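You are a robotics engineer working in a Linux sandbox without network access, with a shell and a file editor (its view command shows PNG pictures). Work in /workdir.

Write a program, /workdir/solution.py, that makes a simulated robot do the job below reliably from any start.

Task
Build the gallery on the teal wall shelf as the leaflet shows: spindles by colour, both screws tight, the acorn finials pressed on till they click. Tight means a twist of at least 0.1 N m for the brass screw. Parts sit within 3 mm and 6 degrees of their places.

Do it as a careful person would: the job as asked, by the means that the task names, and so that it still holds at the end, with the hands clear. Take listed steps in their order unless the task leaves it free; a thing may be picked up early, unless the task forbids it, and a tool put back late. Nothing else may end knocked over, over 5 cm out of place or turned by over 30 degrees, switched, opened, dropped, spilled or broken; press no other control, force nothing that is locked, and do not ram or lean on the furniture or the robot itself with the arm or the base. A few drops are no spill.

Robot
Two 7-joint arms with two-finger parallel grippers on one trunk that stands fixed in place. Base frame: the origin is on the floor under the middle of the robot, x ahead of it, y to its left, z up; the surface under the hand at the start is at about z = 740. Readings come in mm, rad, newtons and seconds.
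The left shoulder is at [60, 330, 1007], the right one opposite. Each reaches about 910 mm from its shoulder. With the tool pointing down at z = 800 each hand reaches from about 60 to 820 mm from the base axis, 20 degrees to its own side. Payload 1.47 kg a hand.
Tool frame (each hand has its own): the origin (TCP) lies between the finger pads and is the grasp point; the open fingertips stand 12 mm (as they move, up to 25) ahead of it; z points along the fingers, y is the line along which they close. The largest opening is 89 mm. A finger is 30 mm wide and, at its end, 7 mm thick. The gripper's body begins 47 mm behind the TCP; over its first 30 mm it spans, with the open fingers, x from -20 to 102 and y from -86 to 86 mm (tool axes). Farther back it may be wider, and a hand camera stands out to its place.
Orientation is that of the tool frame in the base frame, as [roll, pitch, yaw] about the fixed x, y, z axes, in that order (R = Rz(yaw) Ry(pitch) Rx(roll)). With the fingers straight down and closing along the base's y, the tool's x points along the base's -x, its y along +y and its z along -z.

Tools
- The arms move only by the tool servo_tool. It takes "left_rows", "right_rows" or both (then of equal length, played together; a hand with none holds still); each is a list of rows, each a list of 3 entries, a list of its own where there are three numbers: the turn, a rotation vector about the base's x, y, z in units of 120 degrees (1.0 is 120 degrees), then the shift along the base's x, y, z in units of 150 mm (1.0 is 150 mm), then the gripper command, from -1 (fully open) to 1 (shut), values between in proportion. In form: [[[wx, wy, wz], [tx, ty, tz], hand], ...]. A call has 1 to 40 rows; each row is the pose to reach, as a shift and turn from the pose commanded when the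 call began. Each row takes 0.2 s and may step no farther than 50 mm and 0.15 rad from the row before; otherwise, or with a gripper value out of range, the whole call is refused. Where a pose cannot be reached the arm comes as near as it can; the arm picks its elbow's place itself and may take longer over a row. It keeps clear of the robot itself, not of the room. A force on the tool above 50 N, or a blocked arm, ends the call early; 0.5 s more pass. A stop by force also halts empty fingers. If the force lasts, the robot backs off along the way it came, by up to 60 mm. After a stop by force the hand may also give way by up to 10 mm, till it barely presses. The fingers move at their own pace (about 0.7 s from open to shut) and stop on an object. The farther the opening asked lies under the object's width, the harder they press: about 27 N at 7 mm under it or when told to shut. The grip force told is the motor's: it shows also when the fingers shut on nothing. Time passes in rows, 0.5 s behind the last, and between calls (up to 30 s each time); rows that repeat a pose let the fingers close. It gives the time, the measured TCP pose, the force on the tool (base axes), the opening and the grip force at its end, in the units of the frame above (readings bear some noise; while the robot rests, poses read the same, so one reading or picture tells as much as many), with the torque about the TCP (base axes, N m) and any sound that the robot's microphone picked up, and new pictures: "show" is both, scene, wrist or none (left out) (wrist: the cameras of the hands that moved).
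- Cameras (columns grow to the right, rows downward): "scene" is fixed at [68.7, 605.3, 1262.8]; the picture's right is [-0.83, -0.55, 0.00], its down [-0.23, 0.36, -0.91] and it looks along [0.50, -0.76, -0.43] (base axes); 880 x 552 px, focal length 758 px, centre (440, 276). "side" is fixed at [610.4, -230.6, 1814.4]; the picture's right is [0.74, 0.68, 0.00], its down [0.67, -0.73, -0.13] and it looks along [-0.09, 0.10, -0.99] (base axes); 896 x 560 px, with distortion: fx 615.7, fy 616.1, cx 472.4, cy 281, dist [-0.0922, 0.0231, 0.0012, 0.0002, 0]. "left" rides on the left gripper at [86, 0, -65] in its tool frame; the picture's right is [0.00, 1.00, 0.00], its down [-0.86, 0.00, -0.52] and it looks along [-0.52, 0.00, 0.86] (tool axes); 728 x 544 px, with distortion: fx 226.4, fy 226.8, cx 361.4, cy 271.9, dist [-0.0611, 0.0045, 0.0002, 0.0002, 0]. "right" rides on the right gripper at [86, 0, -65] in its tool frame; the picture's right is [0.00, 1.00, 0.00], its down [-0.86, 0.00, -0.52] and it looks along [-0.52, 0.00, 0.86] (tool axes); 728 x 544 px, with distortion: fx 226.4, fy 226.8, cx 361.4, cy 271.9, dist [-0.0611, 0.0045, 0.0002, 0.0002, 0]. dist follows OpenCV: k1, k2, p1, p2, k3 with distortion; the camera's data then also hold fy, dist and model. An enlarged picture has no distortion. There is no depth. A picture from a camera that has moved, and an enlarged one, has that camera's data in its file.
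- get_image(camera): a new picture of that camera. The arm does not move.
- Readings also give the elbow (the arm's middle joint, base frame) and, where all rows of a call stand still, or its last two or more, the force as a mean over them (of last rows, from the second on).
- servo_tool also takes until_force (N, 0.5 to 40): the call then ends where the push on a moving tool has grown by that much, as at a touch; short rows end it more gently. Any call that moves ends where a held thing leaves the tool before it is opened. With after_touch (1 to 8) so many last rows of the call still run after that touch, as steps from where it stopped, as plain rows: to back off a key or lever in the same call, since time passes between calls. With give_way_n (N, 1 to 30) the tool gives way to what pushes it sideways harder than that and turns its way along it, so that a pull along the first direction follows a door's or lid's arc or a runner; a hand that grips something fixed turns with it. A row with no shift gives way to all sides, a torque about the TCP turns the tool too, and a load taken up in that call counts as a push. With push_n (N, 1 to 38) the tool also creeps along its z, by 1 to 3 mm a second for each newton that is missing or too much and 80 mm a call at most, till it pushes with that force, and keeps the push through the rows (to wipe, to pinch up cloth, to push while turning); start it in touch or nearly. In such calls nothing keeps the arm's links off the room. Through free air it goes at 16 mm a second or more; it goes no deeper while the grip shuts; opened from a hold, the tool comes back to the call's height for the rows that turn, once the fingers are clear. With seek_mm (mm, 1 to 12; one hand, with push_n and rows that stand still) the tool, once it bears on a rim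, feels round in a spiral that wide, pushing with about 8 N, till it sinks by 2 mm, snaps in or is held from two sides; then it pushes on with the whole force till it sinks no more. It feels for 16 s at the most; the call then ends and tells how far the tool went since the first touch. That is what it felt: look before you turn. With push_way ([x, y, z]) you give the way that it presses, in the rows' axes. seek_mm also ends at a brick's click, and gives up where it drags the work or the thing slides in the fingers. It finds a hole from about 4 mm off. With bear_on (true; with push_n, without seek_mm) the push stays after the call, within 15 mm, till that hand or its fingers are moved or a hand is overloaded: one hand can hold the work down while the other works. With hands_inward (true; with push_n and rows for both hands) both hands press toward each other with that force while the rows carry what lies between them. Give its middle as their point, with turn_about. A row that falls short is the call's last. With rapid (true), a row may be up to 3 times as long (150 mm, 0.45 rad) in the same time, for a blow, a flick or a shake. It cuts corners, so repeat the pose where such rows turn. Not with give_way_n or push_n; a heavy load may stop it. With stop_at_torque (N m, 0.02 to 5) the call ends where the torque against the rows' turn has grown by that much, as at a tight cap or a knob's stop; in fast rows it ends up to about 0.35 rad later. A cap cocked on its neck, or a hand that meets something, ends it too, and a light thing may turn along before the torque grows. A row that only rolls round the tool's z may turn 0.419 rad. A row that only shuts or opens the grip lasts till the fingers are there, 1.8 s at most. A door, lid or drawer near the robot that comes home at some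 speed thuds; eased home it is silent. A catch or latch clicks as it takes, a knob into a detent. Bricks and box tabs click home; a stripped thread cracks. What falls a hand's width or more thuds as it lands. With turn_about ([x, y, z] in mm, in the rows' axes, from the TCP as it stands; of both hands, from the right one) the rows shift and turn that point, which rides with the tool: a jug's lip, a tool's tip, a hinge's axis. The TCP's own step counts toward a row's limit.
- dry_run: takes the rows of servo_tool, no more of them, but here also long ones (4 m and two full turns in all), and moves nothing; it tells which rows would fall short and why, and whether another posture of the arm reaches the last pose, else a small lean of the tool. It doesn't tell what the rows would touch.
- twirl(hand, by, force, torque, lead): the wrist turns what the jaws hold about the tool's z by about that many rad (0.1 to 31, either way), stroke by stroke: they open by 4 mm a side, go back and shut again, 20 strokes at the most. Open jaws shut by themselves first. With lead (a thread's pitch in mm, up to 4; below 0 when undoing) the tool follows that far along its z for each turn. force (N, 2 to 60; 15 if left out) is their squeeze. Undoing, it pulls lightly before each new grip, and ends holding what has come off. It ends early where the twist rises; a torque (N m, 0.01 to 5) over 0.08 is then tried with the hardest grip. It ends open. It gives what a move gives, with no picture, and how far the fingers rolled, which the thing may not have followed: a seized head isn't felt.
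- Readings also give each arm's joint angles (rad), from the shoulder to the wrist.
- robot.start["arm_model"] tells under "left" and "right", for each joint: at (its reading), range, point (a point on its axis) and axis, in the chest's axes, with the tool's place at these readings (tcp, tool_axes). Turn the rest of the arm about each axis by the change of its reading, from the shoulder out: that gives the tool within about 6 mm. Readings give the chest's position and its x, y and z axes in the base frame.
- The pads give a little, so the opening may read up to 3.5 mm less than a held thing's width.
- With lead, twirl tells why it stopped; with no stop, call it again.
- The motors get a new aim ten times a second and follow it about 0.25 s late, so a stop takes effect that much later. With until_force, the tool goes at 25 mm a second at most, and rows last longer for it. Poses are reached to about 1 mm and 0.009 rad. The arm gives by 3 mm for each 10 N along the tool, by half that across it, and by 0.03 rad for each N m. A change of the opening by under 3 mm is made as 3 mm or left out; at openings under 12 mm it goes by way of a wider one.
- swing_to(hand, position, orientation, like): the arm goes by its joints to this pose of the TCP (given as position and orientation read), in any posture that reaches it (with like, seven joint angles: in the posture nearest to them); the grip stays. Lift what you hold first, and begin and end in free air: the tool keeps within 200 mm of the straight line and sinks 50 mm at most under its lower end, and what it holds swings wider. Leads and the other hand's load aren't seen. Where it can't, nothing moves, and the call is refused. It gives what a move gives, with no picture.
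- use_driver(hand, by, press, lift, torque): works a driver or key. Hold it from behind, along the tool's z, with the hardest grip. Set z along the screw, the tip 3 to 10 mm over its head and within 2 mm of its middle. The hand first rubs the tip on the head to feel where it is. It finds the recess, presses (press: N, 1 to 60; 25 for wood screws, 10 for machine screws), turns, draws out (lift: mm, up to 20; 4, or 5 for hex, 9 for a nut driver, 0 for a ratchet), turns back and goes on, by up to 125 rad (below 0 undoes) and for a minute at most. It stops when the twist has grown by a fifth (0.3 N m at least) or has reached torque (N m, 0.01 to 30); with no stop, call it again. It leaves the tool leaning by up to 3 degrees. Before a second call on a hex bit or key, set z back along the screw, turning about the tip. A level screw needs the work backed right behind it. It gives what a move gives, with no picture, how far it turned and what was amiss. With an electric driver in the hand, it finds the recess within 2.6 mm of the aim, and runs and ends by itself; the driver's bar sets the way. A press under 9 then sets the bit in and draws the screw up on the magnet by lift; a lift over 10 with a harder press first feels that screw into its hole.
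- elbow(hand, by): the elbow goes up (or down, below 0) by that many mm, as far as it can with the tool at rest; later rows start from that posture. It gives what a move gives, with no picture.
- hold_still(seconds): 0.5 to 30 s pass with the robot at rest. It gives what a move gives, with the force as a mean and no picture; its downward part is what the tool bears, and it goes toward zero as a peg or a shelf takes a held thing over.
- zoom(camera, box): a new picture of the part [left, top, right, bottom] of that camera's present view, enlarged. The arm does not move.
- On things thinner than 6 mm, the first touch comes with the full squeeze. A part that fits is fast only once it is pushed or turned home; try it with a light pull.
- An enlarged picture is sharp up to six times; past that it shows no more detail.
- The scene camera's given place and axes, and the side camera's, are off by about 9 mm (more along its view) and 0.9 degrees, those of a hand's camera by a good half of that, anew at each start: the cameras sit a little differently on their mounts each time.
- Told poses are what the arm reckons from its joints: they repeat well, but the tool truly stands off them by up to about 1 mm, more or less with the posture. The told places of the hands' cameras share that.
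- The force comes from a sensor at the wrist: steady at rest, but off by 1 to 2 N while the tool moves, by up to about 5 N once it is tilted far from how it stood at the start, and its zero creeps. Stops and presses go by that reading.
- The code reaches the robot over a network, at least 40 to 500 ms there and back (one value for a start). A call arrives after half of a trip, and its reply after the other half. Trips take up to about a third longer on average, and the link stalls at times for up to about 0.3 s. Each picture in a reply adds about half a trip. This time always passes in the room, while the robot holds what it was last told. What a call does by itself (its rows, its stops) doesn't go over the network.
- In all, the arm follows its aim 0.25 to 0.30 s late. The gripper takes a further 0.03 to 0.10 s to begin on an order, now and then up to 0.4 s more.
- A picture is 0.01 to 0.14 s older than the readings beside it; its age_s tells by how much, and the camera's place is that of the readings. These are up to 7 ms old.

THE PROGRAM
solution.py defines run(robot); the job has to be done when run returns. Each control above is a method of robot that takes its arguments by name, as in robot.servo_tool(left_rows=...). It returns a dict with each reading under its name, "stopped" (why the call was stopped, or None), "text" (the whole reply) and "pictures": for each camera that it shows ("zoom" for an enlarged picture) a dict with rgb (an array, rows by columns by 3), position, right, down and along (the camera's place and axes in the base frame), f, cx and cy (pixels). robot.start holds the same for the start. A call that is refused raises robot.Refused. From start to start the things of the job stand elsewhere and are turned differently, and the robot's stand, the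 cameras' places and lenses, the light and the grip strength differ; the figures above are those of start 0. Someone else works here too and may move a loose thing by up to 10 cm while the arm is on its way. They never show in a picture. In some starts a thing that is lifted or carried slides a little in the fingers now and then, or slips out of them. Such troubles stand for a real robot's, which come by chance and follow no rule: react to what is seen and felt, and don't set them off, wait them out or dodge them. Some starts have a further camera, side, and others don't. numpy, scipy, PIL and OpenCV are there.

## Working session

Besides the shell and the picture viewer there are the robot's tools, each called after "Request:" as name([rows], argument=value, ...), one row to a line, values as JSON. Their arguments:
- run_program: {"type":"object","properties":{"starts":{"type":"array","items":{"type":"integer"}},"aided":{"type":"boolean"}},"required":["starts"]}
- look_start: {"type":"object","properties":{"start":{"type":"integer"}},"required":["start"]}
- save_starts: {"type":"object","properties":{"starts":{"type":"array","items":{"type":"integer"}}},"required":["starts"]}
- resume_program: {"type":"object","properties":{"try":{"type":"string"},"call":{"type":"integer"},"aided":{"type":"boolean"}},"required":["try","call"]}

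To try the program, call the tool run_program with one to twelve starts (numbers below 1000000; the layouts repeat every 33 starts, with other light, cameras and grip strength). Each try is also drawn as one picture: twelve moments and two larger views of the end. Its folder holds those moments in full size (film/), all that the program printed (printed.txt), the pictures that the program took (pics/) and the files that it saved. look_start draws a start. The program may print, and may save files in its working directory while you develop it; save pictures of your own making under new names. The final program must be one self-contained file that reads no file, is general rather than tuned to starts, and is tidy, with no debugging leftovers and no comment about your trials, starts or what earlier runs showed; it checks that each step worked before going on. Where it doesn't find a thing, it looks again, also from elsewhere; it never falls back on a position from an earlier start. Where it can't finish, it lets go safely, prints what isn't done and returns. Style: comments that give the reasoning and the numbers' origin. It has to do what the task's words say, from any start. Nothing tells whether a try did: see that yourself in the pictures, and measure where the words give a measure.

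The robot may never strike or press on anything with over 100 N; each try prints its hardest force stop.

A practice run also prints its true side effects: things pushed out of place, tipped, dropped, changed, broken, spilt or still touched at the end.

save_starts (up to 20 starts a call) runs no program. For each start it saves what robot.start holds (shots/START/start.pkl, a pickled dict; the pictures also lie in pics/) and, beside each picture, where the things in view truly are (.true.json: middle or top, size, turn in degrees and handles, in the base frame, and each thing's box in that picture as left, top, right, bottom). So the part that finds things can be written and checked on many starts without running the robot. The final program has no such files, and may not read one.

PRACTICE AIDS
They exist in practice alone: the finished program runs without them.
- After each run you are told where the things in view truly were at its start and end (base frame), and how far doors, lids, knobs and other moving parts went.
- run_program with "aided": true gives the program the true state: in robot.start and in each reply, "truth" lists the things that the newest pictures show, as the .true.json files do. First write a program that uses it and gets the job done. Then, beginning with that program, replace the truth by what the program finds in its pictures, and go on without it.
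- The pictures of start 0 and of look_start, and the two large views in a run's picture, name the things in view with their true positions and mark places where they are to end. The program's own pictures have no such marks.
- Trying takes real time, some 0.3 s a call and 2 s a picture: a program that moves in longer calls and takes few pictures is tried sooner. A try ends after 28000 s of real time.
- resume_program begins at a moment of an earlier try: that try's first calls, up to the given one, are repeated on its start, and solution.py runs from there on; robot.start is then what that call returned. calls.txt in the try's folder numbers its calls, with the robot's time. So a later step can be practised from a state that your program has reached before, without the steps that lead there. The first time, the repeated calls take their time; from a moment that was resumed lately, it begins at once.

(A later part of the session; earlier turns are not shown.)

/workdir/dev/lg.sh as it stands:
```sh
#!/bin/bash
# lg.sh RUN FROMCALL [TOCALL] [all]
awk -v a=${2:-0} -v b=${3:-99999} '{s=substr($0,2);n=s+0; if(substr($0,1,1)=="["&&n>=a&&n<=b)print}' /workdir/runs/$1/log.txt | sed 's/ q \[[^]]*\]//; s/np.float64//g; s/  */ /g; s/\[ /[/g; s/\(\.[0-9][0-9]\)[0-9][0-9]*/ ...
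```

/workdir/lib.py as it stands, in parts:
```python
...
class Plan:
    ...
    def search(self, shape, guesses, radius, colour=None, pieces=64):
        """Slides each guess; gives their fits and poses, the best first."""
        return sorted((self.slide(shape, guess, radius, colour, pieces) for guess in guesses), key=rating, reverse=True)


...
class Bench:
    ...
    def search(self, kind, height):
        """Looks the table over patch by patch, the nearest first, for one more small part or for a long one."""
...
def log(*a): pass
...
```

```bash
cd /workdir/dev; cat > t_cr.py <<'E'
import re,glob,sys
for run in sorted(glob.glob('/workdir/runs/030_start*')+glob.glob('/workdir/runs/029_start*')):
    L=open(run+'/log.txt').read().split('\n')
    out=[]
    for i,l in enumerate(L):
        if '] head' in l: sh=float(l.split('head')[1].split()[0])
        if '] CROSS' in l: out.append('%.0f(%.2f)'%(float(l.split('CROSS')[1].split()[0]),sh))
        if '] swing ' in l and 'CROSS' in L[i-1]: ang=float(l.split('] swing')[1].split()[1]); out.append('>%d'%ang)
        if 'tip at' in l: out.append('y%+.0f'%((float(re.search(r'yaw (-?\d+)',L[i-1]).group(1))-ang+180)%360-180))
        if '] TWIST' in l: out.append('tw %.2f |'%(float(l.split('TWIST')[1].split()[0])))
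    print(run[-11:],' '.join(out)[:260])
E
python3 t_cr.py; cd ..; grep -n "driver\|TROUBLE\|swing " runs/030_start83/log.txt | cut -c1-170 | head -24
```

```text
029_start32 19(0.98) >22 20(0.97) y+8 tw 0.27 | -10(0.95) >-7 -11(0.95) y+7 tw 0.32 |
029_start54 -5(0.93) >88 -3(0.92) y+0 tw 0.30 | -3(0.90) >90 -4(0.90) y+0 tw 0.28 |
029_start57 
029_start59 -8(0.97) >-5 -4(0.98) y+11 tw 0.19 | -6(0.92) >77 -8(0.88) >75 -6(0.93) >77 -3(0.84) y+11 tw 0.19 |
029_start60 
029_start66 38(0.87) >311 38(0.85) y+0 tw 0.29 | -3(0.86) >90 -4(0.90) y+0 tw -0.00 | -3(0.85) >90 -9(0.88) y+1 tw 0.02 | 6(0.88) >99 -9(0.88) y+0 tw -0.06 | -1(0.88) >92 0(0.89) y+0 tw -0.00 | -2(0.88) >61 -13(0.90) y+0 tw 0.10 | -3(0.88) >120 6(0.85) y+0 tw 0.30 |
029_start75 4(0.93) >97 1(0.95) y+0 tw 0.29 | -26(0.92) >67 -27(0.92) y+0 tw 0.19 |
029_start77 -38(0.98) >-35 -36(0.97) y+0 tw 0.23 | 36(0.89) >39 4(0.87) y+0 tw 0.24 |
029_start78 16(0.97) >19 16(0.90) y+3 tw 0.25 | -14(0.92) >79 -9(0.94) y+3 tw 0.23 |
029_start80 -21(0.95) >-18 -22(0.97) y+0 tw 0.31 | -34(0.94) >59 -32(0.95) y+0 tw 0.05 | 41(0.94) >44 40(0.92) y+0 tw 0.05 | 15(0.94) >18 17(0.95) y+0 tw -0.02 | 8(0.95) >11 8(0.93) y+1 tw -0.02 | -3(0.95) >60 -3(0.94) y+0 tw 0.06 | -3(0.93) >30 -3(0.92) y+0 tw 0.16 |
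029_start81 1(0.95) >94 3(0.89) y+0 tw -0.04 | 0(0.95) >93 0(0.86) y+0 tw 0.30 | -14(0.86) >79 -5(0.90) y+0 tw 0.33 |
029_start82 -32(0.91) >61 -29(0.90) y+0 tw 0.26 | 30(0.89) >117 34(0.85) y+0 tw 0.08 | 18(0.89) >111 11(0.89) y+0 tw -0.07 | 19(0.91) >112 16(0.90) y+0 tw 0.03 | 14(0.89) >107 13(0.88) y+0 tw 0.00 | -13(0.82) >50 33(0.90) y+0 tw 0.20 |
30_start113 -17(0.96) >-14 -18(0.98) y+0 tw 0.23 | -36(0.93) >57 -23(0.91) y+0 tw 0.24 |
030_start61 -33(0.97) >-30 -32(0.97) y+4 tw 0.21 | -37(0.91) >56 -34(0.91) y+4 tw 0.27 |
030_start64 -7(0.93) >86 -4(0.92) y+8 tw 0.21 | -1(0.90) >92 -1(0.90) y+7 tw 0.30 |
030_start67 -41(0.97) >-38 -41(0.99) y+15 tw 0.22 | -1(0.93) >-4 -4(0.89) y+15 tw 0.19 |
030_start68 -39(0.98) >-36 -40(0.96) y+4 tw 0.31 | -12(0.93) >81 -10(0.96) y+4 tw 0.27 |
030_start74 44(0.94) >47 -34(0.96) y+0 tw 0.28 | 2(0.88) >95 -8(0.92) y+0 tw 0.03 | 41(0.85) >44 -20(0.91) y+0 tw 0.28 |
030_start76 20(0.94) >23 27(0.91) y+8 tw 0.29 | -11(0.88) >82 -12(0.85) y+8 tw 0.26 |
030_start83 
030_start84 -14(0.81) >73 -27(0.94) y+19 tw 0.16 | -24(0.89) >-21 -22(0.77) y+18 tw 0.05 | -32(0.89) >61 -10(0.68) y+19 tw 0.03 | -1(0.67) >2 -27(0.89) y+19 tw -0.06 | -31(0.89) >62 -7(0.64) y+19 tw -0.01 | -19(0.81) >-16 -36(0.89) y+19 tw -0.01 | -38(0.88) >25
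030_start85 -7(0.97) >86 -8(0.97) y+0 tw 0.27 | -8(0.89) >-5 -8(0.97) y+0 tw 0.25 |
030_start90 -35(0.96) >-32 35(0.85) y+15 tw 0.15 | -6(0.92) >-3 -7(0.96) y+15 tw 0.27 |
030_start93 18(0.96) >21 14(0.94) y+15 tw 0.24 | 7(0.91) >10 6(0.96) y+15 tw 0.29 |
777:[649 1113.6] inspect screwdriver [ 723.46 -262.37  761.81] [-0.   -1.    0.06] [  0.98 466.45   1.  ] moved [-0.02  0.23  0.2 ]
787:[656 1130.7] swing 1.8 108 40 [-0.05  0.66 -0.    1.38  1.16  1.76 -2.13]
795:[663 1142.0] TROUBLE a part has slipped out of the right hand 
799:[666 1148.1] search screwdriver [ 636.4  -180.2   749.09] 1
802:[669 1155.8] search screwdriver [ 608.46 -247.5   749.09] 1
805:[672 1163.8] search screwdriver [608.12 -67.5  749.09] 1
808:[675 1172.6] search screwdriver [ 778.46 -247.18  749.09] 1
811:[678 1179.7] search screwdriver [778.11 -67.18 749.09] 1
814:[681 1189.5] search screwdriver [ 448.46 -247.81  749.09] 1
819:[686 1199.1] search screwdriver [448.12 -67.81 749.09] 1
822:[689 1210.6] search screwdriver [ 608.8  -427.5   749.09] 1
825:[692 1217.7] search screwdriver [ 778.8  -427.18  749.09] 1
829:[696 1231.5] search screwdriver [607.77 112.5  749.09] 1
833:[700 1245.1] search screwdriver [ 448.8  -427.81  749.09] 1
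837:[704 1259.7] search screwdriver [777.77 112.82 749.09] 1
840:[707 1268.9] search screwdriver [447.77 112.19 749.09] 1
843:[710 1279.8] search screwdriver [607.43 292.5  749.09] 1
846:[713 1287.5] search screwdriver [777.43 292.82 749.09] 1
849:[716 1296.6] search screwdriver [447.43 292.19 749.09] 1
852:[719 1305.4] search screwdriver [607.09 472.5  749.09] 1
855:[722 1312.8] search screwdriver [777.09 472.82 749.09] 1
858:[725 1322.1] search screwdriver [447.09 472.19 749.09] 1
859:[725 1322.1] TROUBLE no screwdriver is found that can be gripped 
866:[732 1343.6] search screwdriver [ 636.4  -180.2   749.09] 1
```

View /workdir/runs/030_start83/film.png

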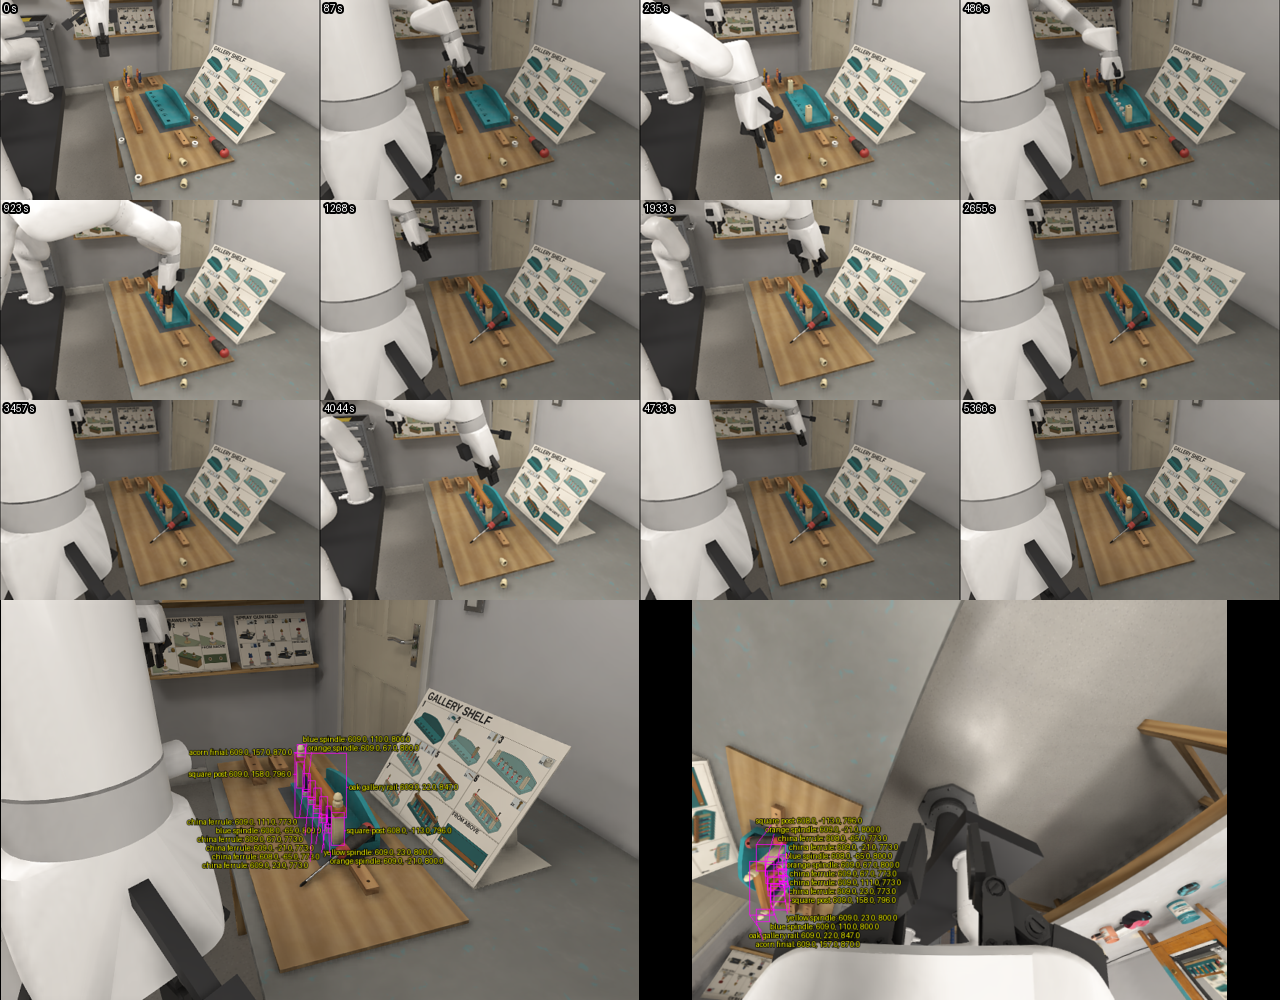

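```bash
cd /workdir; for f in runs/02[6-9]_*/log.txt runs/030_*/log.txt; do awk -v f=$(basename $(dirname $f)) '/\] inspect /{k=$0; sub(/.*inspect /,"",k); sub(/ \[.*/,"",k)} /\] picked/{p=$1} /TROUBLE a part has slipped/{print f, k, "picked at", p, "lost by", $1}' $f; done; W=190 dev/lg.sh 030_start83 649 663 all
```

```text
026_start39 screw picked at [485 lost by [496
026_start43 finial picked at [869 lost by [876
027_start24 orange spindle picked at [363 lost by [371
027_start30 post picked at [114 lost by [124
029_start82 screwdriver picked at [661 lost by [668
030_start83 screwdriver picked at [655 lost by [663
030_start84 screwdriver picked at [938 lost by [944
030_start84 screwdriver picked at [1069 lost by [1075
030_start84 finial picked at [1192 lost by [1201
030_start84 finial picked at [1212 lost by [1233
649 view 127 right f 1150
649 second look finial [551. -409.8 750.04] 3.5 -> finial [551.24 -410.02 750.04] [0.57 0.82 -0.09] 5.7 [0.98 165.85 0.8 ]
649 inspect screwdriver [723.46 -262.37 761.81] [-0. -1. 0.06] [0.98 466.45 1. ] moved [-0.02 0.23 0.2 ]
649 plan right Hold 2.1 [723.29 -316.6 775.64] yaw -90 tilt -11 45 -> [608.2 -112.5 856.09] yaw -45 tilt 75
650 r sv 1 p [674.2 -225.9 881.6] yaw -30 tilt 19 w 45.2 0.1 F [0.6 0. 0.1] T [0.03 0.11 -0.02] 
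651 r sv 9 p [723.4 -316.2 823.9] yaw -90 tilt -12 w 45.2 0.0 F [-0.5 0. -0.3] T [0.01 -0.03 -0.01] 
653 view 128 right f 364
653 approach [723.58 -263.55 761.7 ] [-0. -1. 0.06] 0.91 1.37
654 r sv 7 {'until_force': 4} p [723.3 -317.5 776.1] yaw -90 tilt -12 w 45.2 0.0 F [-0.2 0.2 0.1] T [-0.03 0.01 0. ] 
655 r sv 1 p [723.2 -317.6 776. ] yaw -90 tilt -12 w 33.1 27.9 F [-0.7 0. 0.1] T [-0.01 -0.01 0.01] 
655 picked [-149.28 -0.59 51.57] [0.97 0. -0.26] [-0.7 0. 0.1]
656 r sv 4 p [723.4 -317.9 815.7] yaw -90 tilt -12 w 33.1 28.6 F [-0.1 0.3 -1. ] T [-0.08 0.01 0. ] 
656 swing 1.8 108 40 [-0.05 0.66 -0. 1.38 1.16 1.76 -2.13]
656 REFUSED swing_to swing_to was refused: it found no way there; nothing moved
657 r swing_to p [651.8 -213.3 894.2] yaw -1 tilt -14 w 33.1 27.7 F [-1.3 0.2 -0.8] T [-0.06 -0.12 -0.09] 
658 REFUSED swing_to a part has slipped out of the right hand
659 r sv 2 p [636.4 -180.2 965.8] yaw 42 tilt 16 w 0.0 23.0 F [-1. -0.4 -0.5] T [0.05 -0.08 -0.1 ] 
660 r sv 1 p [636.5 -180. 966.3] yaw 42 tilt 16 w 44.9 0.0 F [-1.4 0.4 0. ] T [-0.06 -0.11 -0.1 ] 
661 r sv 6 p [598.7 -227.7 919.5] yaw 60 tilt 19 w 44.9 0.1 F [-0.5 -0.1 0.4] T [-0.01 -0.03 -0.01] 
663 view 129 right f 416
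663 TROUBLE a part has slipped out of the right hand 
663 CHECKPOINT 663 15 cpu 236
```

```bash
cd /workdir; W=150 dev/lg.sh 030_start84 934 944 all | grep -v view; W=150 dev/lg.sh 030_start84 1064 1075 all| grep -v view; W=150 dev/lg.sh 030_start84 1190 1201 all| grep -v view;  W=150 dev/lg.sh 030_start84 1211 1233 all| grep -v view; grep -n "^65[6-9] \|^ *658" runs/030_start83/calls.txt | cut -c1-300
```

```text
934 r sv 11 p [816.8 -469.3 831.5] yaw -90 tilt -11 w 45.5 0.1 F [-0.6 0.7 -0.6] T [-0.04 -0.12 -0.05] 
936 approach [825.01 -414.12 761.13] [-0.03 -1. 0.06] 0.93 0.79
937 r sv 7 {'until_force': 4} p [817.4 -469.6 782.1] yaw -90 tilt -11 w 45.5 0.1 F [-0.9 0. -0.9] T [0.04 -0.17 -0.01] 
938 r sv 1 p [817.4 -469.7 782.2] yaw -90 tilt -11 w 33.1 27.7 F [-0.7 0.1 -0.5] T [0.01 -0.16 -0.02] 
938 picked [-149.64 -0.36 58.81] [0.97 0. -0.26] [-0.7 0.1 -0.5]
939 REFUSED sv a part has slipped out of the right hand
940 r sv 2 p [817.2 -469.2 852.3] yaw -90 tilt -11 w 0.0 22.0 F [-0.6 0.2 -0.9] T [0.02 -0.13 -0.01] 
941 r sv 1 p [817.3 -469.5 852.6] yaw -90 tilt -11 w 44.5 0.0 F [-0.8 0.3 -1. ] T [0. -0.17 -0.02] 
942 r sv 9 p [765.1 -441.4 917.6] yaw -30 tilt 19 w 44.8 0.1 F [-0.8 0.1 -0.8] T [-0.01 -0.16 0.03] 
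944 TROUBLE a part has slipped out of the right hand 
944 CHECKPOINT 944 15 cpu 204
1064 r sv 1 p [766.6 -399.9 881.9] yaw -15 tilt 19 w 44.8 0.1 F [0. -0.5 -0.7] T [0.09 -0.05 0.04] 
1065 r sv 11 p [817.5 -467.1 832.4] yaw -89 tilt -11 w 44.8 0.2 F [-0.4 -0.6 -0.3] T [0.1 -0.1 0.03] 
1067 approach [824.15 -414.58 761.22] [-0.02 -1. 0.07] 0.89 0.90
1068 r sv 7 {'until_force': 4} p [817.4 -467.2 783. ] yaw -89 tilt -11 w 44.8 0.0 F [-0.2 0.1 -0.4] T [0.01 -0.07 0. ] 
1069 r sv 1 p [817.4 -467.1 782.9] yaw -89 tilt -11 w 33.7 27.3 F [-0.1 0.2 -0.3] T [0.01 -0.09 -0.02] 
1069 picked [-146.35 -0.52 59.19] [0.97 0.01 -0.26] [-0.1 0.2 -0.3]
1070 REFUSED sv a part has slipped out of the right hand
1071 r sv 2 p [816.9 -467.4 851.9] yaw -89 tilt -11 w 0.0 20.8 F [-0.6 -0.1 -0.5] T [0.05 -0.13 -0.01] 
1072 r sv 1 p [816.9 -467.4 851.8] yaw -89 tilt -11 w 43.9 0.0 F [-0.5 0. -0.5] T [0.03 -0.11 0. ] 
1073 r sv 9 p [765.2 -439.3 917.6] yaw -30 tilt 19 w 43.9 0.1 F [-0.4 -0.2 -0.4] T [0.03 -0.07 0.03] 
1075 TROUBLE a part has slipped out of the right hand 
1075 CHECKPOINT 1075 15 cpu 235
1190 approach [759.07 -463.65 763.05] [-0.02 0.02 1. ] 0.98 0.59
1191 r sv 6 {'until_force': 4} p [763.5 -467.5 777.9] yaw 137 tilt -15 w 32.8 0.0 F [-0.5 -0.7 -0.1] T [0.11 -0.09 0.05] 
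1192 r sv 1 p [763.4 -467.6 777.9] yaw 137 tilt -15 w 20.9 27.6 F [-0.5 -0.7 -0.3] T [0.11 -0.09 0.05] 
1192 picked [12.93 -0.17 26.9 ] [-0.23 0.01 -0.97] [-0.5 -0.7 -0.3]
1193 r sv 4 p [763.6 -467.9 817.7] yaw 137 tilt -15 w 20.9 27.3 F [-0.9 -0.8 -0.3] T [0.13 -0.14 0.07] 
1194 r sv 4 p [764.1 -467.4 927.5] yaw 137 tilt -15 w 20.9 28.0 F [-0.3 -1.1 -0.1] T [0.18 -0.05 0.06] 
1194 REFUSED swing_to swing_to was refused: it found no way there; nothing moved
1195 r swing_to p [755. -351.8 922.8] yaw -3 tilt 11 w 20.9 27.7 F [-0.4 -0.7 -0.2] T [0.13 -0.07 0.03] 
1196 REFUSED swing_to a part has slipped out of the right hand
1197 r sv 2 p [755.1 -352. 952.5] yaw -4 tilt 11 w 0.0 22.4 F [-0.7 -0.6 -0.4] T [0.11 -0.13 0.03] 
1198 r sv 1 p [755.1 -352. 952.7] yaw -4 tilt 11 w 43.9 0.1 F [-0.6 -0.4 -0.2] T [0.08 -0.11 0.02] 
1199 r sv 2 p [696.7 -353. 918.8] yaw -0 tilt 19 w 43.9 0.0 F [-0.3 -0.7 -0.4] T [0.13 -0.06 0.06] 
1201 TROUBLE a part has slipped out of the right hand 
1201 CHECKPOINT 1201 15 cpu 270
1211 r sv 5 {'until_force': 4} p [807.2 -362.5 778.2] yaw -1 tilt 30 w 41.2 0.0 F [-0.3 -0.7 -0.3] T [0.1 -0.08 0.06] 
1212 r sv 1 p [807. -362.4 778.1] yaw -1 tilt 30 w 29.2 28.0 F [-0.6 -0.6 0. ] T [0.09 -0.08 0.05] 
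1212 picked [-9.26 14.27 16.2 ] [-0.04 -1. 0.06] [-0.6 -0.6 0. ]
1213 r sv 4 p [806.6 -362.1 818.1] yaw -1 tilt 30 w 29.2 27.7 F [-0.3 -1. -0.7] T [0.14 -0.09 0.09] 
1214 r sv 3 p [807.4 -362.3 913.1] yaw -1 tilt 30 w 29.2 27.6 F [-0.6 -0.7 -0.1] T [0.12 -0.09 0.07] 
1215 r sv 13 p [559.8 -5.3 912.9] yaw 30 tilt 30 w 9.2 4.8 F [-0.3 -0.6 -0.3] T [0.1 -0.07 0.03] 
1216 REFUSED sv a part has slipped out of the right hand
1217 r sv 2 p [559.6 -4.5 938.1] yaw 30 tilt 30 w 0.0 16.5 F [-0.4 -0.6 -0.6] T [0.13 -0.1 0.04] 
1218 r sv 1 p [559.5 -4.2 938. ] yaw 30 tilt 30 w 44.5 0.1 F [-0.5 -0.8 -0.6] T [0.14 -0.11 0.04] 
1219 r sv 2 p [508.9 -34.7 917.9] yaw 30 tilt 19 w 44.5 0.1 F [-0.3 -0.6 -0.3] T [0.1 -0.05 0.03] 
1223 leaning? ferrule 0.65 1.0 ('finial', array([697.59, -122.5 , 786.62]), array([-0.59, 0.29, 0.75]), '0.80 0.9')
1223 second look ferrule [705.58 -128.05 775.79] 2.4 -> ferrule [705.69 -128.15 775.78] [-0. -0. 1.] 1.0 [0.65 180.98 0.6 ]
1225 leaning? post 0.47 0.0 ('finial', array([513.04, -133.18, 764.88]), array([0.21, 0.09, 0.97]), '0.43 0.0')
1225 second look ferrule [515.33 -135.55 750.79] 0.1 -> post [511.5 -136.11 750.63] [-0. -1. 0.] 0.0 [0.47 157.1 0.07]
1227 leaning? post 0.35 0.0 ('finial', array([506.91, 11.1 , 750.39]), array([-0.99, 0.01, 0.12]), '0.23 0.0')
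1227 second look post [508.21 -5.16 750.64] 0.1 -> post [508.13 -2.51 750.64] [-0.02 -1. -0. ] 0.0 [0.35 151.97 0.09]
1229 leaning? ferrule 0.33 0.0 ('finial', array([484.59, -190.73, 755.89]), array([0.3 , 0.15, 0.94]), '0.37 0.0')
1229 second look ferrule [488.88 -185.55 750.79] 0.0 -> ferrule [489.11 -184.95 750.79] [0.99 0.1 -0. ] 0.0 [0.33 93.39 0.02]
1231 leaning? post 0.38 0.0 ('finial', array([507.97, 3.24, 759.39]), array([-0.99, 0. , 0.15]), '0.32 0.0')
1231 second look post [508.98 4.21 750.64] 0.0 -> post [508.12 -2.7 750.64] [-0.02 -1. -0. ] 0.0 [0.38 153.26 0.06]
1233 leaning? post 0.37 0.0 ('finial', array([507.95, -2.47, 759.39]), array([-0.99, 0.01, 0.15]), '0.32 0.0')
1233 second look post [508.98 4.15 750.64] 0.0 -> post [508.22 -2.45 750.64] [-0.02 -1. -0. ] 0.0 [0.37 151.89 0.08]
1233 TROUBLE a part has slipped out of the right hand 
1233 CHECKPOINT 1233 15 cpu 297
656:656 1130.7 s servo_tool
657:657 1135.1 s swing_to
658:658 1136.8 s swing_to
659:659 1137.8 s servo_tool
```

```bash
cd /workdir; grep -c "drawn out" runs/027_*/log.txt | grep -v ":0"; f=runs/027_start31/log.txt; n=$(grep -n "drawn out -1.[78]" $f | head -1 | cut -d: -f1); sed -n "$((n-12)),$((n+14))p" $f | sed 's/ q \[.*\]//' | cut -c1-150; n=$(grep -n "drawn out -1.8" $f | head -1 | cut -d: -f1); sed -n "$((n-12)),$((n+14))p" $f | sed 's/ q \[.*\]//' | cut -c1-150; grep -n "rock" /tmp/src_027/i_screws.py
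```

```text
runs/027_start20/log.txt:2
runs/027_start22/log.txt:2
runs/027_start23/log.txt:2
runs/027_start25/log.txt:4
runs/027_start28/log.txt:2
runs/027_start29/log.txt:2
runs/027_start30/log.txt:2
runs/027_start31/log.txt:30
[817 1550.6]    r servo_tool 3  p [ 652.6   46.8 1036.1] yaw 48 tilt 75 w 31.5 22.6 F [-4.2  0.2  0.7] T [-0.15 -0.01 -0.39]  
[818 1552.1]    r servo_tool 3  p [ 652.5   46.7 1020. ] yaw 48 tilt 75 w 31.5 23.5 F [-4.2  0.   0.8] T [-0.14 -0.01 -0.37]  
[819 1553.8]    r servo_tool 8 {'until_force': 4} p [ 651.7   47.1 1017.4] yaw 48 tilt 75 w 31.5 22.7 F [-4.1  0.6  1.9] T [-0.06  0.01 -0.35] stopped
[819 1553.8] tip at [-0.28 -0.07  1.34]
[820 1554.8]    r servo_tool 1  p [ 652.    47.2 1017.4] yaw 48 tilt 75 w 31.5 22.7 F [-4.9  0.1  6.7] T [-0.04  0.05 -0.34]  
[821 1559.7]    r servo_tool 14 {'stop_at_torque': 0.5} p [ 648.1   55.2 1017.1] yaw 8 tilt 75 w 31.5 22.6 F [-4.5 -2.3  5.2] T [-0.05 -0.15  0.21]  
[821 1559.7] swung None [ 0.81 -0.16  1.07]
[822 1562.1] twist [-0.04 -0.12  0.27] [-4.5 -2.6  5.4]
[823 1563.3]    r servo_tool 2  p [ 648.1   54.2 1016.9] yaw 13 tilt 75 w 31.5 22.9 F [-4.8 -2.2  5.6] T [-0.04 -0.07  0.16]  
[823 1563.3] swung None [ 1.11 -0.09  0.91]
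[824 1565.6] twist [-0.08 -0.11  0.14] [-4.6 -2.1  5.7]
[825 1569.0]    r servo_tool 13  p [ 649.    54.1 1022.5] yaw 13 tilt 75 w 31.5 23.0 F [-3.9 -1.3 -0.9] T [ 0.05 -0.16  0.14]  
[826 1570.8] drawn out -1.7000000000000002
[827 1572.3]    r servo_tool 3 {'until_force': 6} p [ 648.8   53.9 1017.1] yaw 13 tilt 75 w 31.5 22.8 F [-4.2 -1.5  0.6] T [ 0.06 -0.09  0.17]  
[828 1575.8]    r servo_tool 13  p [ 648.8   54.3 1022.9] yaw 13 tilt 75 w 31.5 23.2 F [-4.1 -1.4 -0.4] T [ 0.04 -0.09  0.15]  
[829 1577.5] drawn out -1.4
[830 1579.0]    r servo_tool 3 {'until_force': 6} p [ 649.2   54.2 1017.2] yaw 13 tilt 75 w 31.5 23.1 F [-4.  -1.3  0.4] T [ 0.07 -0.05  0.18]  
[831 1582.6]    r servo_tool 13  p [ 648.8   54.3 1022.8] yaw 13 tilt 75 w 31.5 23.1 F [-3.8 -1.5 -0.7] T [ 0.05 -0.13  0.16]  
[832 1584.4] drawn out -1.4
[833 1585.8]    r servo_tool 3 {'until_force': 6} p [ 649.2   54.2 1017. ] yaw 13 tilt 75 w 31.5 22.5 F [-4.3 -1.8  1.7] T [ 0.   -0.08  0.16]  
[833 1585.8]   REFUSED servo_tool servo_tool was refused: row 2 steps farther than a row can; nothing moved
[834 1587.6]    r servo_tool 3  p [ 648.8   54.2 1046.8] yaw 13 tilt 75 w 31.5 22.9 F [-3.8 -1.2 -0.5] T [ 0.03 -0.09  0.12]  
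[835 1591.4]    r servo_tool 1  p [ 648.6   54.4 1076. ] yaw 13 tilt 75 w 31.5 22.8 F [-3.8 -1.1 -1.1] T [ 0.04 -0.18  0.12]  
[836 1594.9]    r swing_to   p [ 655.3 -142.7  955.4] yaw 106 tilt -22 w 31.5 22.5 F [-1.7 -1.9 -1.4] T [ 0.24 -0.26  0.22]  
[837 1598.3]    r swing_to   p [ 592.4 -223.  1020.1] yaw 180 tilt 0 w 31.5 22.6 F [-1.1 -0.3 -0.5] T [ 0.07 -0.16 -0.01]  
[838 1603.9]    r swing_to   p [ 692.1 -408.8 1075.8] yaw -89 tilt -12 w 31.5 23.3 F [-1.3  0.1  0.1] T [-0.04 -0.19 -0.05]  
[839 1607.2]    r servo_tool 8  p [ 771.4 -418.   818.3] yaw -89 tilt -12 w 31.5 23.1 F [-1.5 -0.1  0. ] T [-0.01 -0.22 -0.05]  
190:        """Lifts the tip out of the recess. If it sticks, the gallery comes along and adds 2 N; then it is rocked."""
193:        for rock in np.array([0, 4, 8, 12]) * DEG:
194:            arm.servo([turned(shifted(start, 0.5 * i * UP), rock * np.sin(i * np.pi / 3) * UP, tip) for i in range(13)])sed: invalid option -- '1'
Usage: sed [OPTION]... {script-only-if-no-other-script} [input-file]...

  -n, --quiet, --silent
                 suppress automatic printing of pattern space
      --debug
                 annotate program execution
  -e script, --expression=script
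                 add the script to the commands to be executed
  -f script-file, --file=script-file
                 add the contents of script-file to the commands to be executed
  --follow-symlinks
                 follow symlinks when processing in place
  -i[SUFFIX], --in-place[=SUFFIX]
                 edit files in place (makes backup if SUFFIX supplied)
  -l N, --line-length=N
                 specify the desired line-wrap length for the 'l' command
  --posix
                 disable all GNU extensions.
  -E, -r, --regexp-extended
                 use extended regular expressions in the script
                 (for portability use POSIX -E).
  -s, --separate
                 consider files as separate rather than as a single,
                 continuous long stream.
      --sandbox
                 operate in sandbox mode (disable e/r/w commands).
  -u, --unbuffered
                 load minimal amounts of data from the input files and flush
                 the output buffers more often
  -z, --null-data
                 separate lines by NUL characters
      --help     display this help and exit
      --version  output version information and exit

If no -e, --expression, -f, or --file option is given, then the first
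non-option argument is taken as the sed script to interpret.  All
remaining arguments are names of input files; if no input files are
specified, then the standard input is read.

GNU sed home page: <https://www.gnu.org/software/sed/>.
General help using GNU software: <https://www.gnu.org/gethelp/>.
```

```bash
cd /workdir/dev; python3 t_v.py 2 0.85 030_start83:663,666; sed -n '/def find_long/,/^    def [a-z]/p' ../src/f_world.py; grep -n "long \|driver" ../runs/030_start83/log.txt | grep -v search | sed -n 2,14p | cut -c1-200; grep -n "DRIVERS\b" ../src/f_world.py; sed -n '/^class Kind/,/^class Thing/p' ../src/f_world.py
```

```text
    def find_long(self, kind, views, centre, radius):
        """Looks for one of the long things within the radius of that place; it replaces the one known."""
        floor = self.table if kind is LEAFLETS else self.board_top
        place = np.r_[centre[:2], floor]
        (tilt, period), = kind.rests
        yaws = np.arange(0, period, 3.5 / kind.shape.radius)
        if kind is LEAFLETS:  # it faces the robot, and the board's long edges must not pass for its foot
            plan = Plan(views, place, radius + kind.shape.radius, 2.5, BOARD.solids.moved(self.board).grown(8))
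            yaws = yaws[yaws < np.pi / 2] - np.pi / 4
        else:
            plan = Plan(views, place + 16 * UP, radius + kind.shape.radius, 2.5)
        found = plan.search(kind.shape, [kind.resting(tilt, yaw, place) for yaw in yaws], radius, kind.colour)
        old = self.loose(kind)
        self.things = [thing for thing in self.things if thing not in old]
        # A long thing's sides fit wherever it is slid along them, so it is tried a little to both ends as well.
        along = np.eye(3)[np.argmax(kind.shape.high - kind.shape.low)]
        poses = [pose @ frame(origin=slide * along) for _, pose in found[:2] for slide in (0, -4, 4)]
        judged = [self.judge(self.judge(Thing(kind, pose), views, 4), views) for pose in poses + [t.pose for t in old]]
        # A short stretch of outline finds a chance likeness almost anywhere.
        evidence = [thing.share * np.sqrt(min(thing.length / 300, 1)) for thing in judged]
        self.things += [judged[np.argmax(evidence)]] if max(evidence) > 0.55 else old

    def in_sight(self, thing, view):
859:[725 1322.1] TROUBLE no screwdriver is found that can be gripped 
931:[796 1521.4] TROUBLE no screwdriver is found that can be gripped 
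996:[860 1718.7] TROUBLE no screwdriver is found that can be gripped 
1063:[926 1913.8] TROUBLE no screwdriver is found that can be gripped 
1134:[996 2118.3] TROUBLE no screwdriver is found that can be gripped 
1199:[1060 2320.7] TROUBLE no screwdriver is found that can be gripped 
1264:[1124 2517.4] TROUBLE no screwdriver is found that can be gripped 
1337:[1196 2729.1] TROUBLE no screwdriver is found that can be gripped 
1409:[1268 2921.9] inspect screwdriver [ 584.43 -164.89  761.92] [0.89 0.45 0.07] [  0.55 440.15   1.  ] moved [-9.77  0.67 -0.29]
1410:[1268 2921.9] TROUBLE no grip on the screwdriver has room 
1478:[1335 3121.7] TROUBLE no screwdriver is found that can be gripped 
1549:[1405 3336.9] TROUBLE no screwdriver is found that can be gripped 
1624:[1479 3574.2] TROUBLE no screwdriver is found that can be gripped 
38:DRIVERS = Kind("screwdriver", DRIVER, None, 1, {86: 360})
40:LONG_KINDS = (RAILS, DRIVERS, LEAFLETS)
class Kind:
    """A sort of thing: its shape, its colour, how many there are, and how it can rest.

    `rests` gives in degrees each tilt, and the turn about the vertical after which it looks the same again.
    """

    def __init__(self, name, shape, colour, count, rests):
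        self.name, self.shape, self.colour, self.count = name, shape, colour, count
        self.rests = [(tilt * DEG, period * DEG) for tilt, period in rests.items()]

    def resting(self, tilt, yaw, place):
        """The pose with the thing's middle over the place and its lowest point at the place's height."""
        pose = frame(rz(yaw) @ ry(tilt))
        middle, lowest = apply(pose, self.shape.middle), apply(pose, self.shape.points)[:, 2].min()
        return shifted(pose, place - np.r_[middle[:2], lowest])


# Colours are log tones after the white balance, as a middle and a spread, read off the parts under
# many lights. The ferrule also rests aslant on the board's edge.
CREAM = (0.02, -0.11, 0.4), (0.08, 0.13, 0.27)
WHITE = (-0.02, 0.04, 0.4), (0.1, 0.15, 0.2)
BRASS = (0.31, -1.12, 0), (0.17, 0.5, 9), (0.03, -0.3, 0.4), (0.15, 0.3, 0.15)
FERRULES = Kind("ferrule", FERRULE, WHITE, 5, {0: 1, 90: 180, 37: 360})
POSTS = Kind("post", POST, CREAM, 2, {0: 90, 90: 360})
FINIALS = Kind("finial", FINIAL, CREAM, 2, {0: 1, 95: 360, 68: 360, 122: 360})
SCREWS = Kind("screw", SCREW, BRASS, 2, {0: 1, 83: 360, 60: 360, 106: 360})
BLUE = Kind("blue spindle", SPINDLE, ((-0.12, 0.32, 0), (0.17, 0.19, 9)), 2, {0: 1, 90: 360})
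ORANGE = Kind("orange spindle", SPINDLE, ((0.52, -0.35, 0), (0.16, 0.15, 9)), 2, {0: 1, 90: 360})
YELLOW = Kind("yellow spindle", SPINDLE, ((0.2, -0.92, 0), (0.13, 0.4, 9)), 1, {0: 1, 90: 360})
SMALL_KINDS = (POSTS, BLUE, ORANGE, YELLOW, FERRULES, FINIALS, SCREWS)
RAILS = Kind("rail", RAIL, ((0.28, -0.4, 0), (0.09, 0.14, 9)), 1, {0: 180})
DRIVERS = Kind("screwdriver", DRIVER, None, 1, {86: 360})
LEAFLETS = Kind("leaflet", LEAFLET, None, 1, {30: 360})
LONG_KINDS = (RAILS, DRIVERS, LEAFLETS)
ANY_TILT = [(tilt * DEG, 2 * np.pi) for tilt in range(10, 171, 10)]
LIKELY = 1.0  # a merit; a part well seen rates 3 to 7
TABLE_LEDGE = 30.0  # the table's front edge is this far from the board's
NUDGE = 120.0  # someone else may move a thing by 100 mm


def look_alikes(colours):
    """The small kinds that may show one of these colours; the light can make cream and white alike."""
    colours = colours | ({CREAM, WHITE} if colours & {CREAM, WHITE} else set())
    return [kind for kind in SMALL_KINDS if kind.colour in colours]


class Thing:
```

View /workdir/pics/m.png

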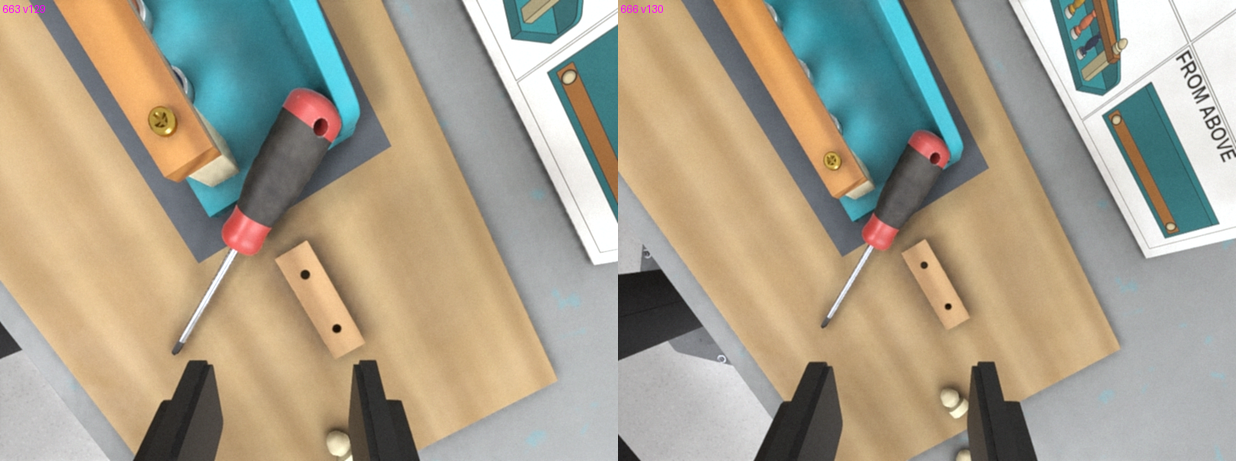

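```bash
cd /workdir; sed -n '/^class Thing/,/def find_long/p' src/f_world.py; sed -n '/def in_sight/,$p' src/f_world.py; grep -n "^DRIVER\b" -A6 src/b_shapes.py
```

```text
class Thing:
    def __init__(self, kind, pose, askew=False):
        self.kind, self.shape, self.pose = kind, kind.shape, pose
        self.askew = askew  # whether it leans on something or is caught on a rim, and so may stand at any tilt
        self.share = self.length = self.merit = 0.0  # how much of how long an outline the pictures bear out
        self.seat = None  # where it has been built in
        self.set_aside = False  # whether it has been put down on a spare spot

    @property
    def sure(self):
        """Chance likenesses in wood, shadow and other things bear out up to 0.85 of an outline."""
        return self.share > 0.88 and self.merit > 2 * LIKELY

    @property
    def middle(self):
        return apply(self.pose, self.shape.middle)

    @property
    def core(self):
        return apply(self.pose, self.shape.core)

    @property
    def top(self):
        return apply(self.pose, self.shape.points)[:, 2].max()

    @property
    def solids(self):
        return self.shape.solids.moved(self.pose)


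class World:
    """The table, the board, the shelf and the things about them, as far as the pictures have shown them."""

    def __init__(self, shelf):
        self.shelf, self.board, self.things = shelf, None, []
        self.board_top = shelf[2, 3] - SHELF_HEIGHT
        self.table = self.board_top - BOARD_THICKNESS

    @property
    def fixed(self):
        table = box((250, 1500), (-1500, 1500), (self.table - 200, self.table))
        return table + BOARD.solids.moved(self.board) + SHELF.solids.moved(self.shelf)

    def solids(self, *without):
        return sum((thing.solids for thing in self.things if thing not in without), self.fixed)

    def loose(self, kind):
        return [thing for thing in self.things if thing.kind is kind and thing.seat is None]

    def beyond_board(self, point):
        """How far outside the board's edge the point lies; below 0 over the board."""
        return float((np.abs(apply(inverse(self.board), point)[:2]) - BOARD.high[:2]).max())

    def floors(self, kind, tilt, point):
        """The heights on which a thing with its middle about there could rest at that tilt."""
        beyond, slack = self.beyond_board(point), 0.7 * kind.shape.radius
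        if apply(inverse(self.board), point)[0] < BOARD.low[0] - TABLE_LEDGE - slack:
            return []
        if abs(np.sin(2 * tilt)) > 0.4:  # aslant: leaning on the board's edge, its lower end on the table
            return [self.table] if -slack < beyond < 2 * slack else []
        if tilt == 0 and kind.shape is SPINDLE:  # it hangs in its rack by the collar
            return [self.board_top + 1.2] * (beyond < 0)
        floors = [self.table] * (beyond > -slack) + [self.board_top] * (beyond < slack)
        if tilt > 0 or kind.shape in (FERRULE, FINIAL):  # the others stand only in the holes of blocks and shelf
            fixed = self.fixed
            over = (np.abs(fixed.local(point[None])[:, 0, :2]) < fixed.halves[:, :2]).all(1)
            tops = (fixed.poses[:, 2, 3] + fixed.halves[:, 2])[over]
            floors += [top for top in tops if self.board_top + 5 < top < self.board_top + 30]
        return floors

    def can_rest(self, thing):
        """Whether the pose is a possible one: not inside the board or a block, nor hanging in the air."""
        points = apply(thing.pose, thing.shape.points)
        in_hole = thing.pose[2, 2] > 0.99 and thing.shape in (POST, SPINDLE, SCREW)
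        if not in_hole and (self.fixed.distance(thing.core) < -1.5).mean() > 0.15:
            return False
        if thing.askew:
            return abs(self.fixed.distance(points).min()) < 3.5
        if points[:, 2].min() > self.table + 5:
            return self.beyond_board(thing.middle) < 4
        gap = BOARD.solids.moved(self.board).distance(points).min()
        aslant = abs(thing.pose[2, 2] * np.linalg.norm(thing.pose[2, :2])) > 0.2
        return -3.5 < gap < (3.5 if aslant else np.inf)

    @staticmethod
    def spread(thing):
        """How far a first guess at a resting thing may be off: little in height and tilt, unless it leans."""
        aslant = abs(thing.pose[2, 2] * np.linalg.norm(thing.pose[2, :2])) > 0.2 and thing.kind is not LEAFLETS
        return (4, 4, 0.6, 0.1, 0.1, 0.3) if aslant or thing.askew else (4, 4, 0.15, 0.005, 0.005, 0.3)

    def find_board(self, views):
        centre = shifted(self.shelf, -SHELF_HEIGHT * UP)
        guesses = [centre @ frame(rz(yaw), (0, 0, -BOARD_THICKNESS)) for yaw in np.arange(-10, 10.1, 0.5) * DEG]
        _, pose = Plan(views, centre[:3, 3], 560, 3).search(BOARD, guesses, 100, pieces=200)[0]
        for reach in (5, 2):
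            pose = fit(BOARD, pose, views, (5, 5, 0.01, 1e-4, 1e-4, 0.02), reach)
        if agreement(BOARD, pose, views, tolerance=0.9)[0] < 0.4:
            raise Trouble("the board was not seen")
        self.board = pose

    def judge(self, thing, views, reach=2.5):
        """Fits the thing to the views and rates it by how much of its outline fits and by its colour."""
        others = self.solids(thing).near(thing.middle, thing.shape.radius + 100)
        thing.pose = fit(thing.shape, thing.pose, views, self.spread(thing), reach, others=others)
        thing.share, thing.length = agreement(thing.shape, thing.pose, views, others, tolerance=0.42)
        inside, around = self.colour_fit(thing.kind, thing.pose, views, others)
        # Where the outline fits only so-so, it counts against the thing if its colour goes on beyond it.
        colour = max(inside - around * np.clip(12 * (1 - thing.share), 0.5, 2), 0.02 * inside)
        outline = max(thing.share - 0.55, 0.03 * thing.share) * np.sqrt(min(thing.length, 150))
        thing.merit = 1.25 * outline * colour ** 0.7
        log_thing(thing, thing.length, colour)
        return thing

    @staticmethod
    def colour_fit(kind, pose, views, others):
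        """How well the kind's colour is found within the outline, and around it."""
        if kind.colour is None:
            return 1.0, 0.0
        core, fits = apply(pose, kind.shape.core), []
        for view in views:
            shown = core[view.shows(core) & ~(view.hand + others).hide(core, view.eye)]
            if len(shown) > 3:
                inside = likeness(sample(view.tone, view.project(shown)[None])[0], kind.colour)
                pixels = view.project(apply(pose, kind.shape.points))
                ways = rz(np.arange(32) * np.pi / 16)[:, :2, 0]
                halo = pixels[(pixels @ ways.T).argmax(0)] + 3 * view.scale(core[0]) * ways
                halo = np.vstack([halo + share * (np.roll(halo, 1, 0) - halo) for share in (0, 0.25, 0.5, 0.75)])
                lengths = np.tile(np.linalg.norm(halo[:32] - np.roll(halo[:32], 1, 0), axis=1), 4)
                outside = np.average(likeness(sample(view.tone, halo[None])[0], kind.colour), weights=lengths)
                fits.append((np.percentile(inside, 78), outside))
        return max(fits, default=(0.0, 0.0))

    def seeds(self, view, kind):
        """Pixels about which the picture has a patch of this kind's colour."""
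        scale = view.f / (view.eye[2] - self.board_top)
        like = likeness(view.tone, kind.colour)
        patch = cv2.GaussianBlur(like, (0, 0), 3 * scale) - 0.7 * cv2.GaussianBlur(like, (0, 0), 12 * scale)
        peaks = (patch >= cv2.dilate(patch, np.ones((int(20 * scale),) * 2))) & (patch > 0.17)
        return np.argwhere(peaks)[:, ::-1].astype(float)

    def identify(self, view, pixel, kinds, askew=False):
        """The thing of one of these kinds that best explains the picture about that pixel, if any does."""
        trials = []
        for kind in kinds:
            shape, radius = kind.shape, 0.8 * kind.shape.radius
            for tilt, period in ANY_TILT if askew else kind.rests:
                rise = apply(kind.resting(tilt, 0, np.zeros(3)), shape.middle)[2]
                point = view.onto(pixel[None], self.board_top + rise)[0]
                for floor in self.floors(kind, np.pi / 2 if askew else tilt, point):
                    centre = view.onto(pixel[None], floor + rise)[0]
                    plan = Plan([view], centre, radius + 1.3 * shape.radius, 1.0)
                    if plan.strength.max((1, 2)).min() < 0.3:  # every part has clear edges in most directions
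                        continue
                    first = kind.resting(tilt, 0, centre - rise * UP)
                    yaws = np.arange(0, period, 4 / min(shape.radius, 30))
                    found = plan.search(shape, [turned(first, yaw * UP, centre) for yaw in yaws], radius, kind.colour)
                    found = [(score, Thing(kind, pose, askew)) for score, pose in found[:12] if score > 0.15]
                    found = [(score, thing) for score, thing in found if self.can_rest(thing)]
                    other_way = [f for f in found if f[1].pose[:2, 2] @ found[0][1].pose[:2, 2] < 0]
                    trials += found[:1] + other_way[:1]
        judged = [self.judge(thing, [view]) for _, thing in sorted(trials, key=rating, reverse=True)[:6]]
        return max(filter(self.can_rest, judged), key=lambda thing: thing.merit, default=None)

    def find_small(self, views):
        """Adds the small things that the views show for sure and that are not known yet; gives the doubtful ones."""
        seeds = []
        for view, kind in itertools.product(views, SMALL_KINDS):
            pixels = self.seeds(view, kind)
            for pixel, point in zip(pixels, view.onto(pixels, self.board_top)):
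                # Steep sights come first, and brass last, for a post's insert looks like a screw's head.
                seeds.append((angle_between(view.eye - point, UP) + 2 * (kind is SCREWS), view, pixel, point, kind))
        tried, doubtful = [], []
        for _, view, pixel, point, kind in sorted(seeds, key=rating):
            known = sum((thing.solids.grown(3) for thing in self.things), view.hand)
            if known.hide(point[None] - 5 * unit(view.eye - point), view.eye)[0]:
                continue
            if any(other is view and np.linalg.norm(point - place) < 8 for other, place in tried):
                continue
            tried.append((view, point))
            near = {seed[4].colour for seed in seeds if seed[1] is view and np.linalg.norm(seed[3] - point) < 12}
            thing = self.identify(view, pixel, look_alikes(near))
            if thing is not None and self.has_room_for(thing):
                (self.things if thing.sure else doubtful).append(thing)
        return sorted(doubtful, key=lambda thing: -thing.merit)

    def lacks(self, kind):
        return sum(thing.kind is kind for thing in self.things) < kind.count

    def second_look(self, thing, close_up, kinds):
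        """What a close-up shows at the place of a thing that is not among the known ones, or None."""
        found = [self.judge(Thing(thing.kind, thing.pose, thing.askew), [close_up]),
                 self.identify(close_up, close_up.project(thing.middle), kinds)]
        best = max(filter(None, found), key=lambda other: other.merit)
        kinds = list(filter(self.lacks, kinds))
        if best.share < 0.93 and kinds:
            # With its tilt free a shape fits more by chance, so it has to fit clearly better.
            leaning = self.identify(close_up, close_up.project(best.middle), kinds, askew=True)
            log('leaning?', best.kind.name, '%.2f %.1f' % (best.share, best.merit), leaning and (leaning.kind.name, leaning.middle, leaning.pose[:3, 2], '%.2f %.1f' % (leaning.share, leaning.merit)))
            if leaning is not None and leaning.sure and leaning.share > (best.share + 1) / 2:
                best = leaning
        best.set_aside = thing.set_aside
        log('second look', thing.kind.name, thing.middle, '%.1f' % thing.merit, '->', best.kind.name, best.middle, best.pose[:3, 2], '%.1f' % best.merit, np.array(best.debug))
        return best if best.share > 0.68 and best.merit > LIKELY and self.has_room_for(best) else None

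    def has_room_for(self, thing):
        return all((other.solids.distance(thing.core) < 0).mean() < 0.15 for other in self.things)

    def find_long(self, kind, views, centre, radius):
    def in_sight(self, thing, view):
        """The share of the thing that lies in the picture with nothing known in front of it."""
        core = thing.core[self.fixed.distance(thing.core) > 0]
        return float((view.shows(core, 12) & ~(view.hand + self.solids(thing)).hide(core, view.eye)).mean())

    def observe(self, view, enlarge, effort):
        """Checks the loose things that the view takes in, and adds what is new in it.

        Doubts are settled by close-ups, which `enlarge` takes about a place; `effort` limits those of new things.
        """
        def settle(thing, kinds):
            thing = self.second_look(thing, enlarge(thing.middle, thing.shape.radius + 15), kinds)
            self.things += [thing] if thing else []

        for thing in [thing for thing in self.things if thing.seat is None]:
            sight = self.in_sight(thing, view)
            if thing.kind in LONG_KINDS:
                if sight > 0.3 and self.judge(thing, [view]).share < 0.7:
                    self.find_long(thing.kind, [view], thing.middle, NUDGE)
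            elif sight > (0.85 if thing.sure else 0.4) and not self.judge(thing, [view], 4).sure:
                self.things.remove(thing)
                settle(thing, [thing.kind])
        for thing in self.find_small([view]):
            kinds = look_alikes({thing.kind.colour})
            if effort and any(map(self.lacks, kinds)) and self.has_room_for(thing):
                settle(thing, kinds)
                effort -= 1
243:DRIVER = Shape(
244-    drum(3, (0, 103)) + drum(13, (103, 130)) + drum(16.4, (130, 205.5)),
245-    profile=[(0.6, 0), (2.9, 3.6), (2.9, 103), (10, 104), (12.8, 107.5), (12.8, 114.8), (11.8, 123), (16.1, 148.5),
246-             (16.3, 185), (16, 198), (12.5, 202.7), (6.3, 205.5)])
247-LEAFLET = Shape(  # an A3 card that leans back by 30 degrees; here it stands upright, its face toward -x
248-    box((0, 8), (-240, 240), (0, 297)), box_edges((0, 0.1), (-210, 210), (0, 297), 6))
249-
```

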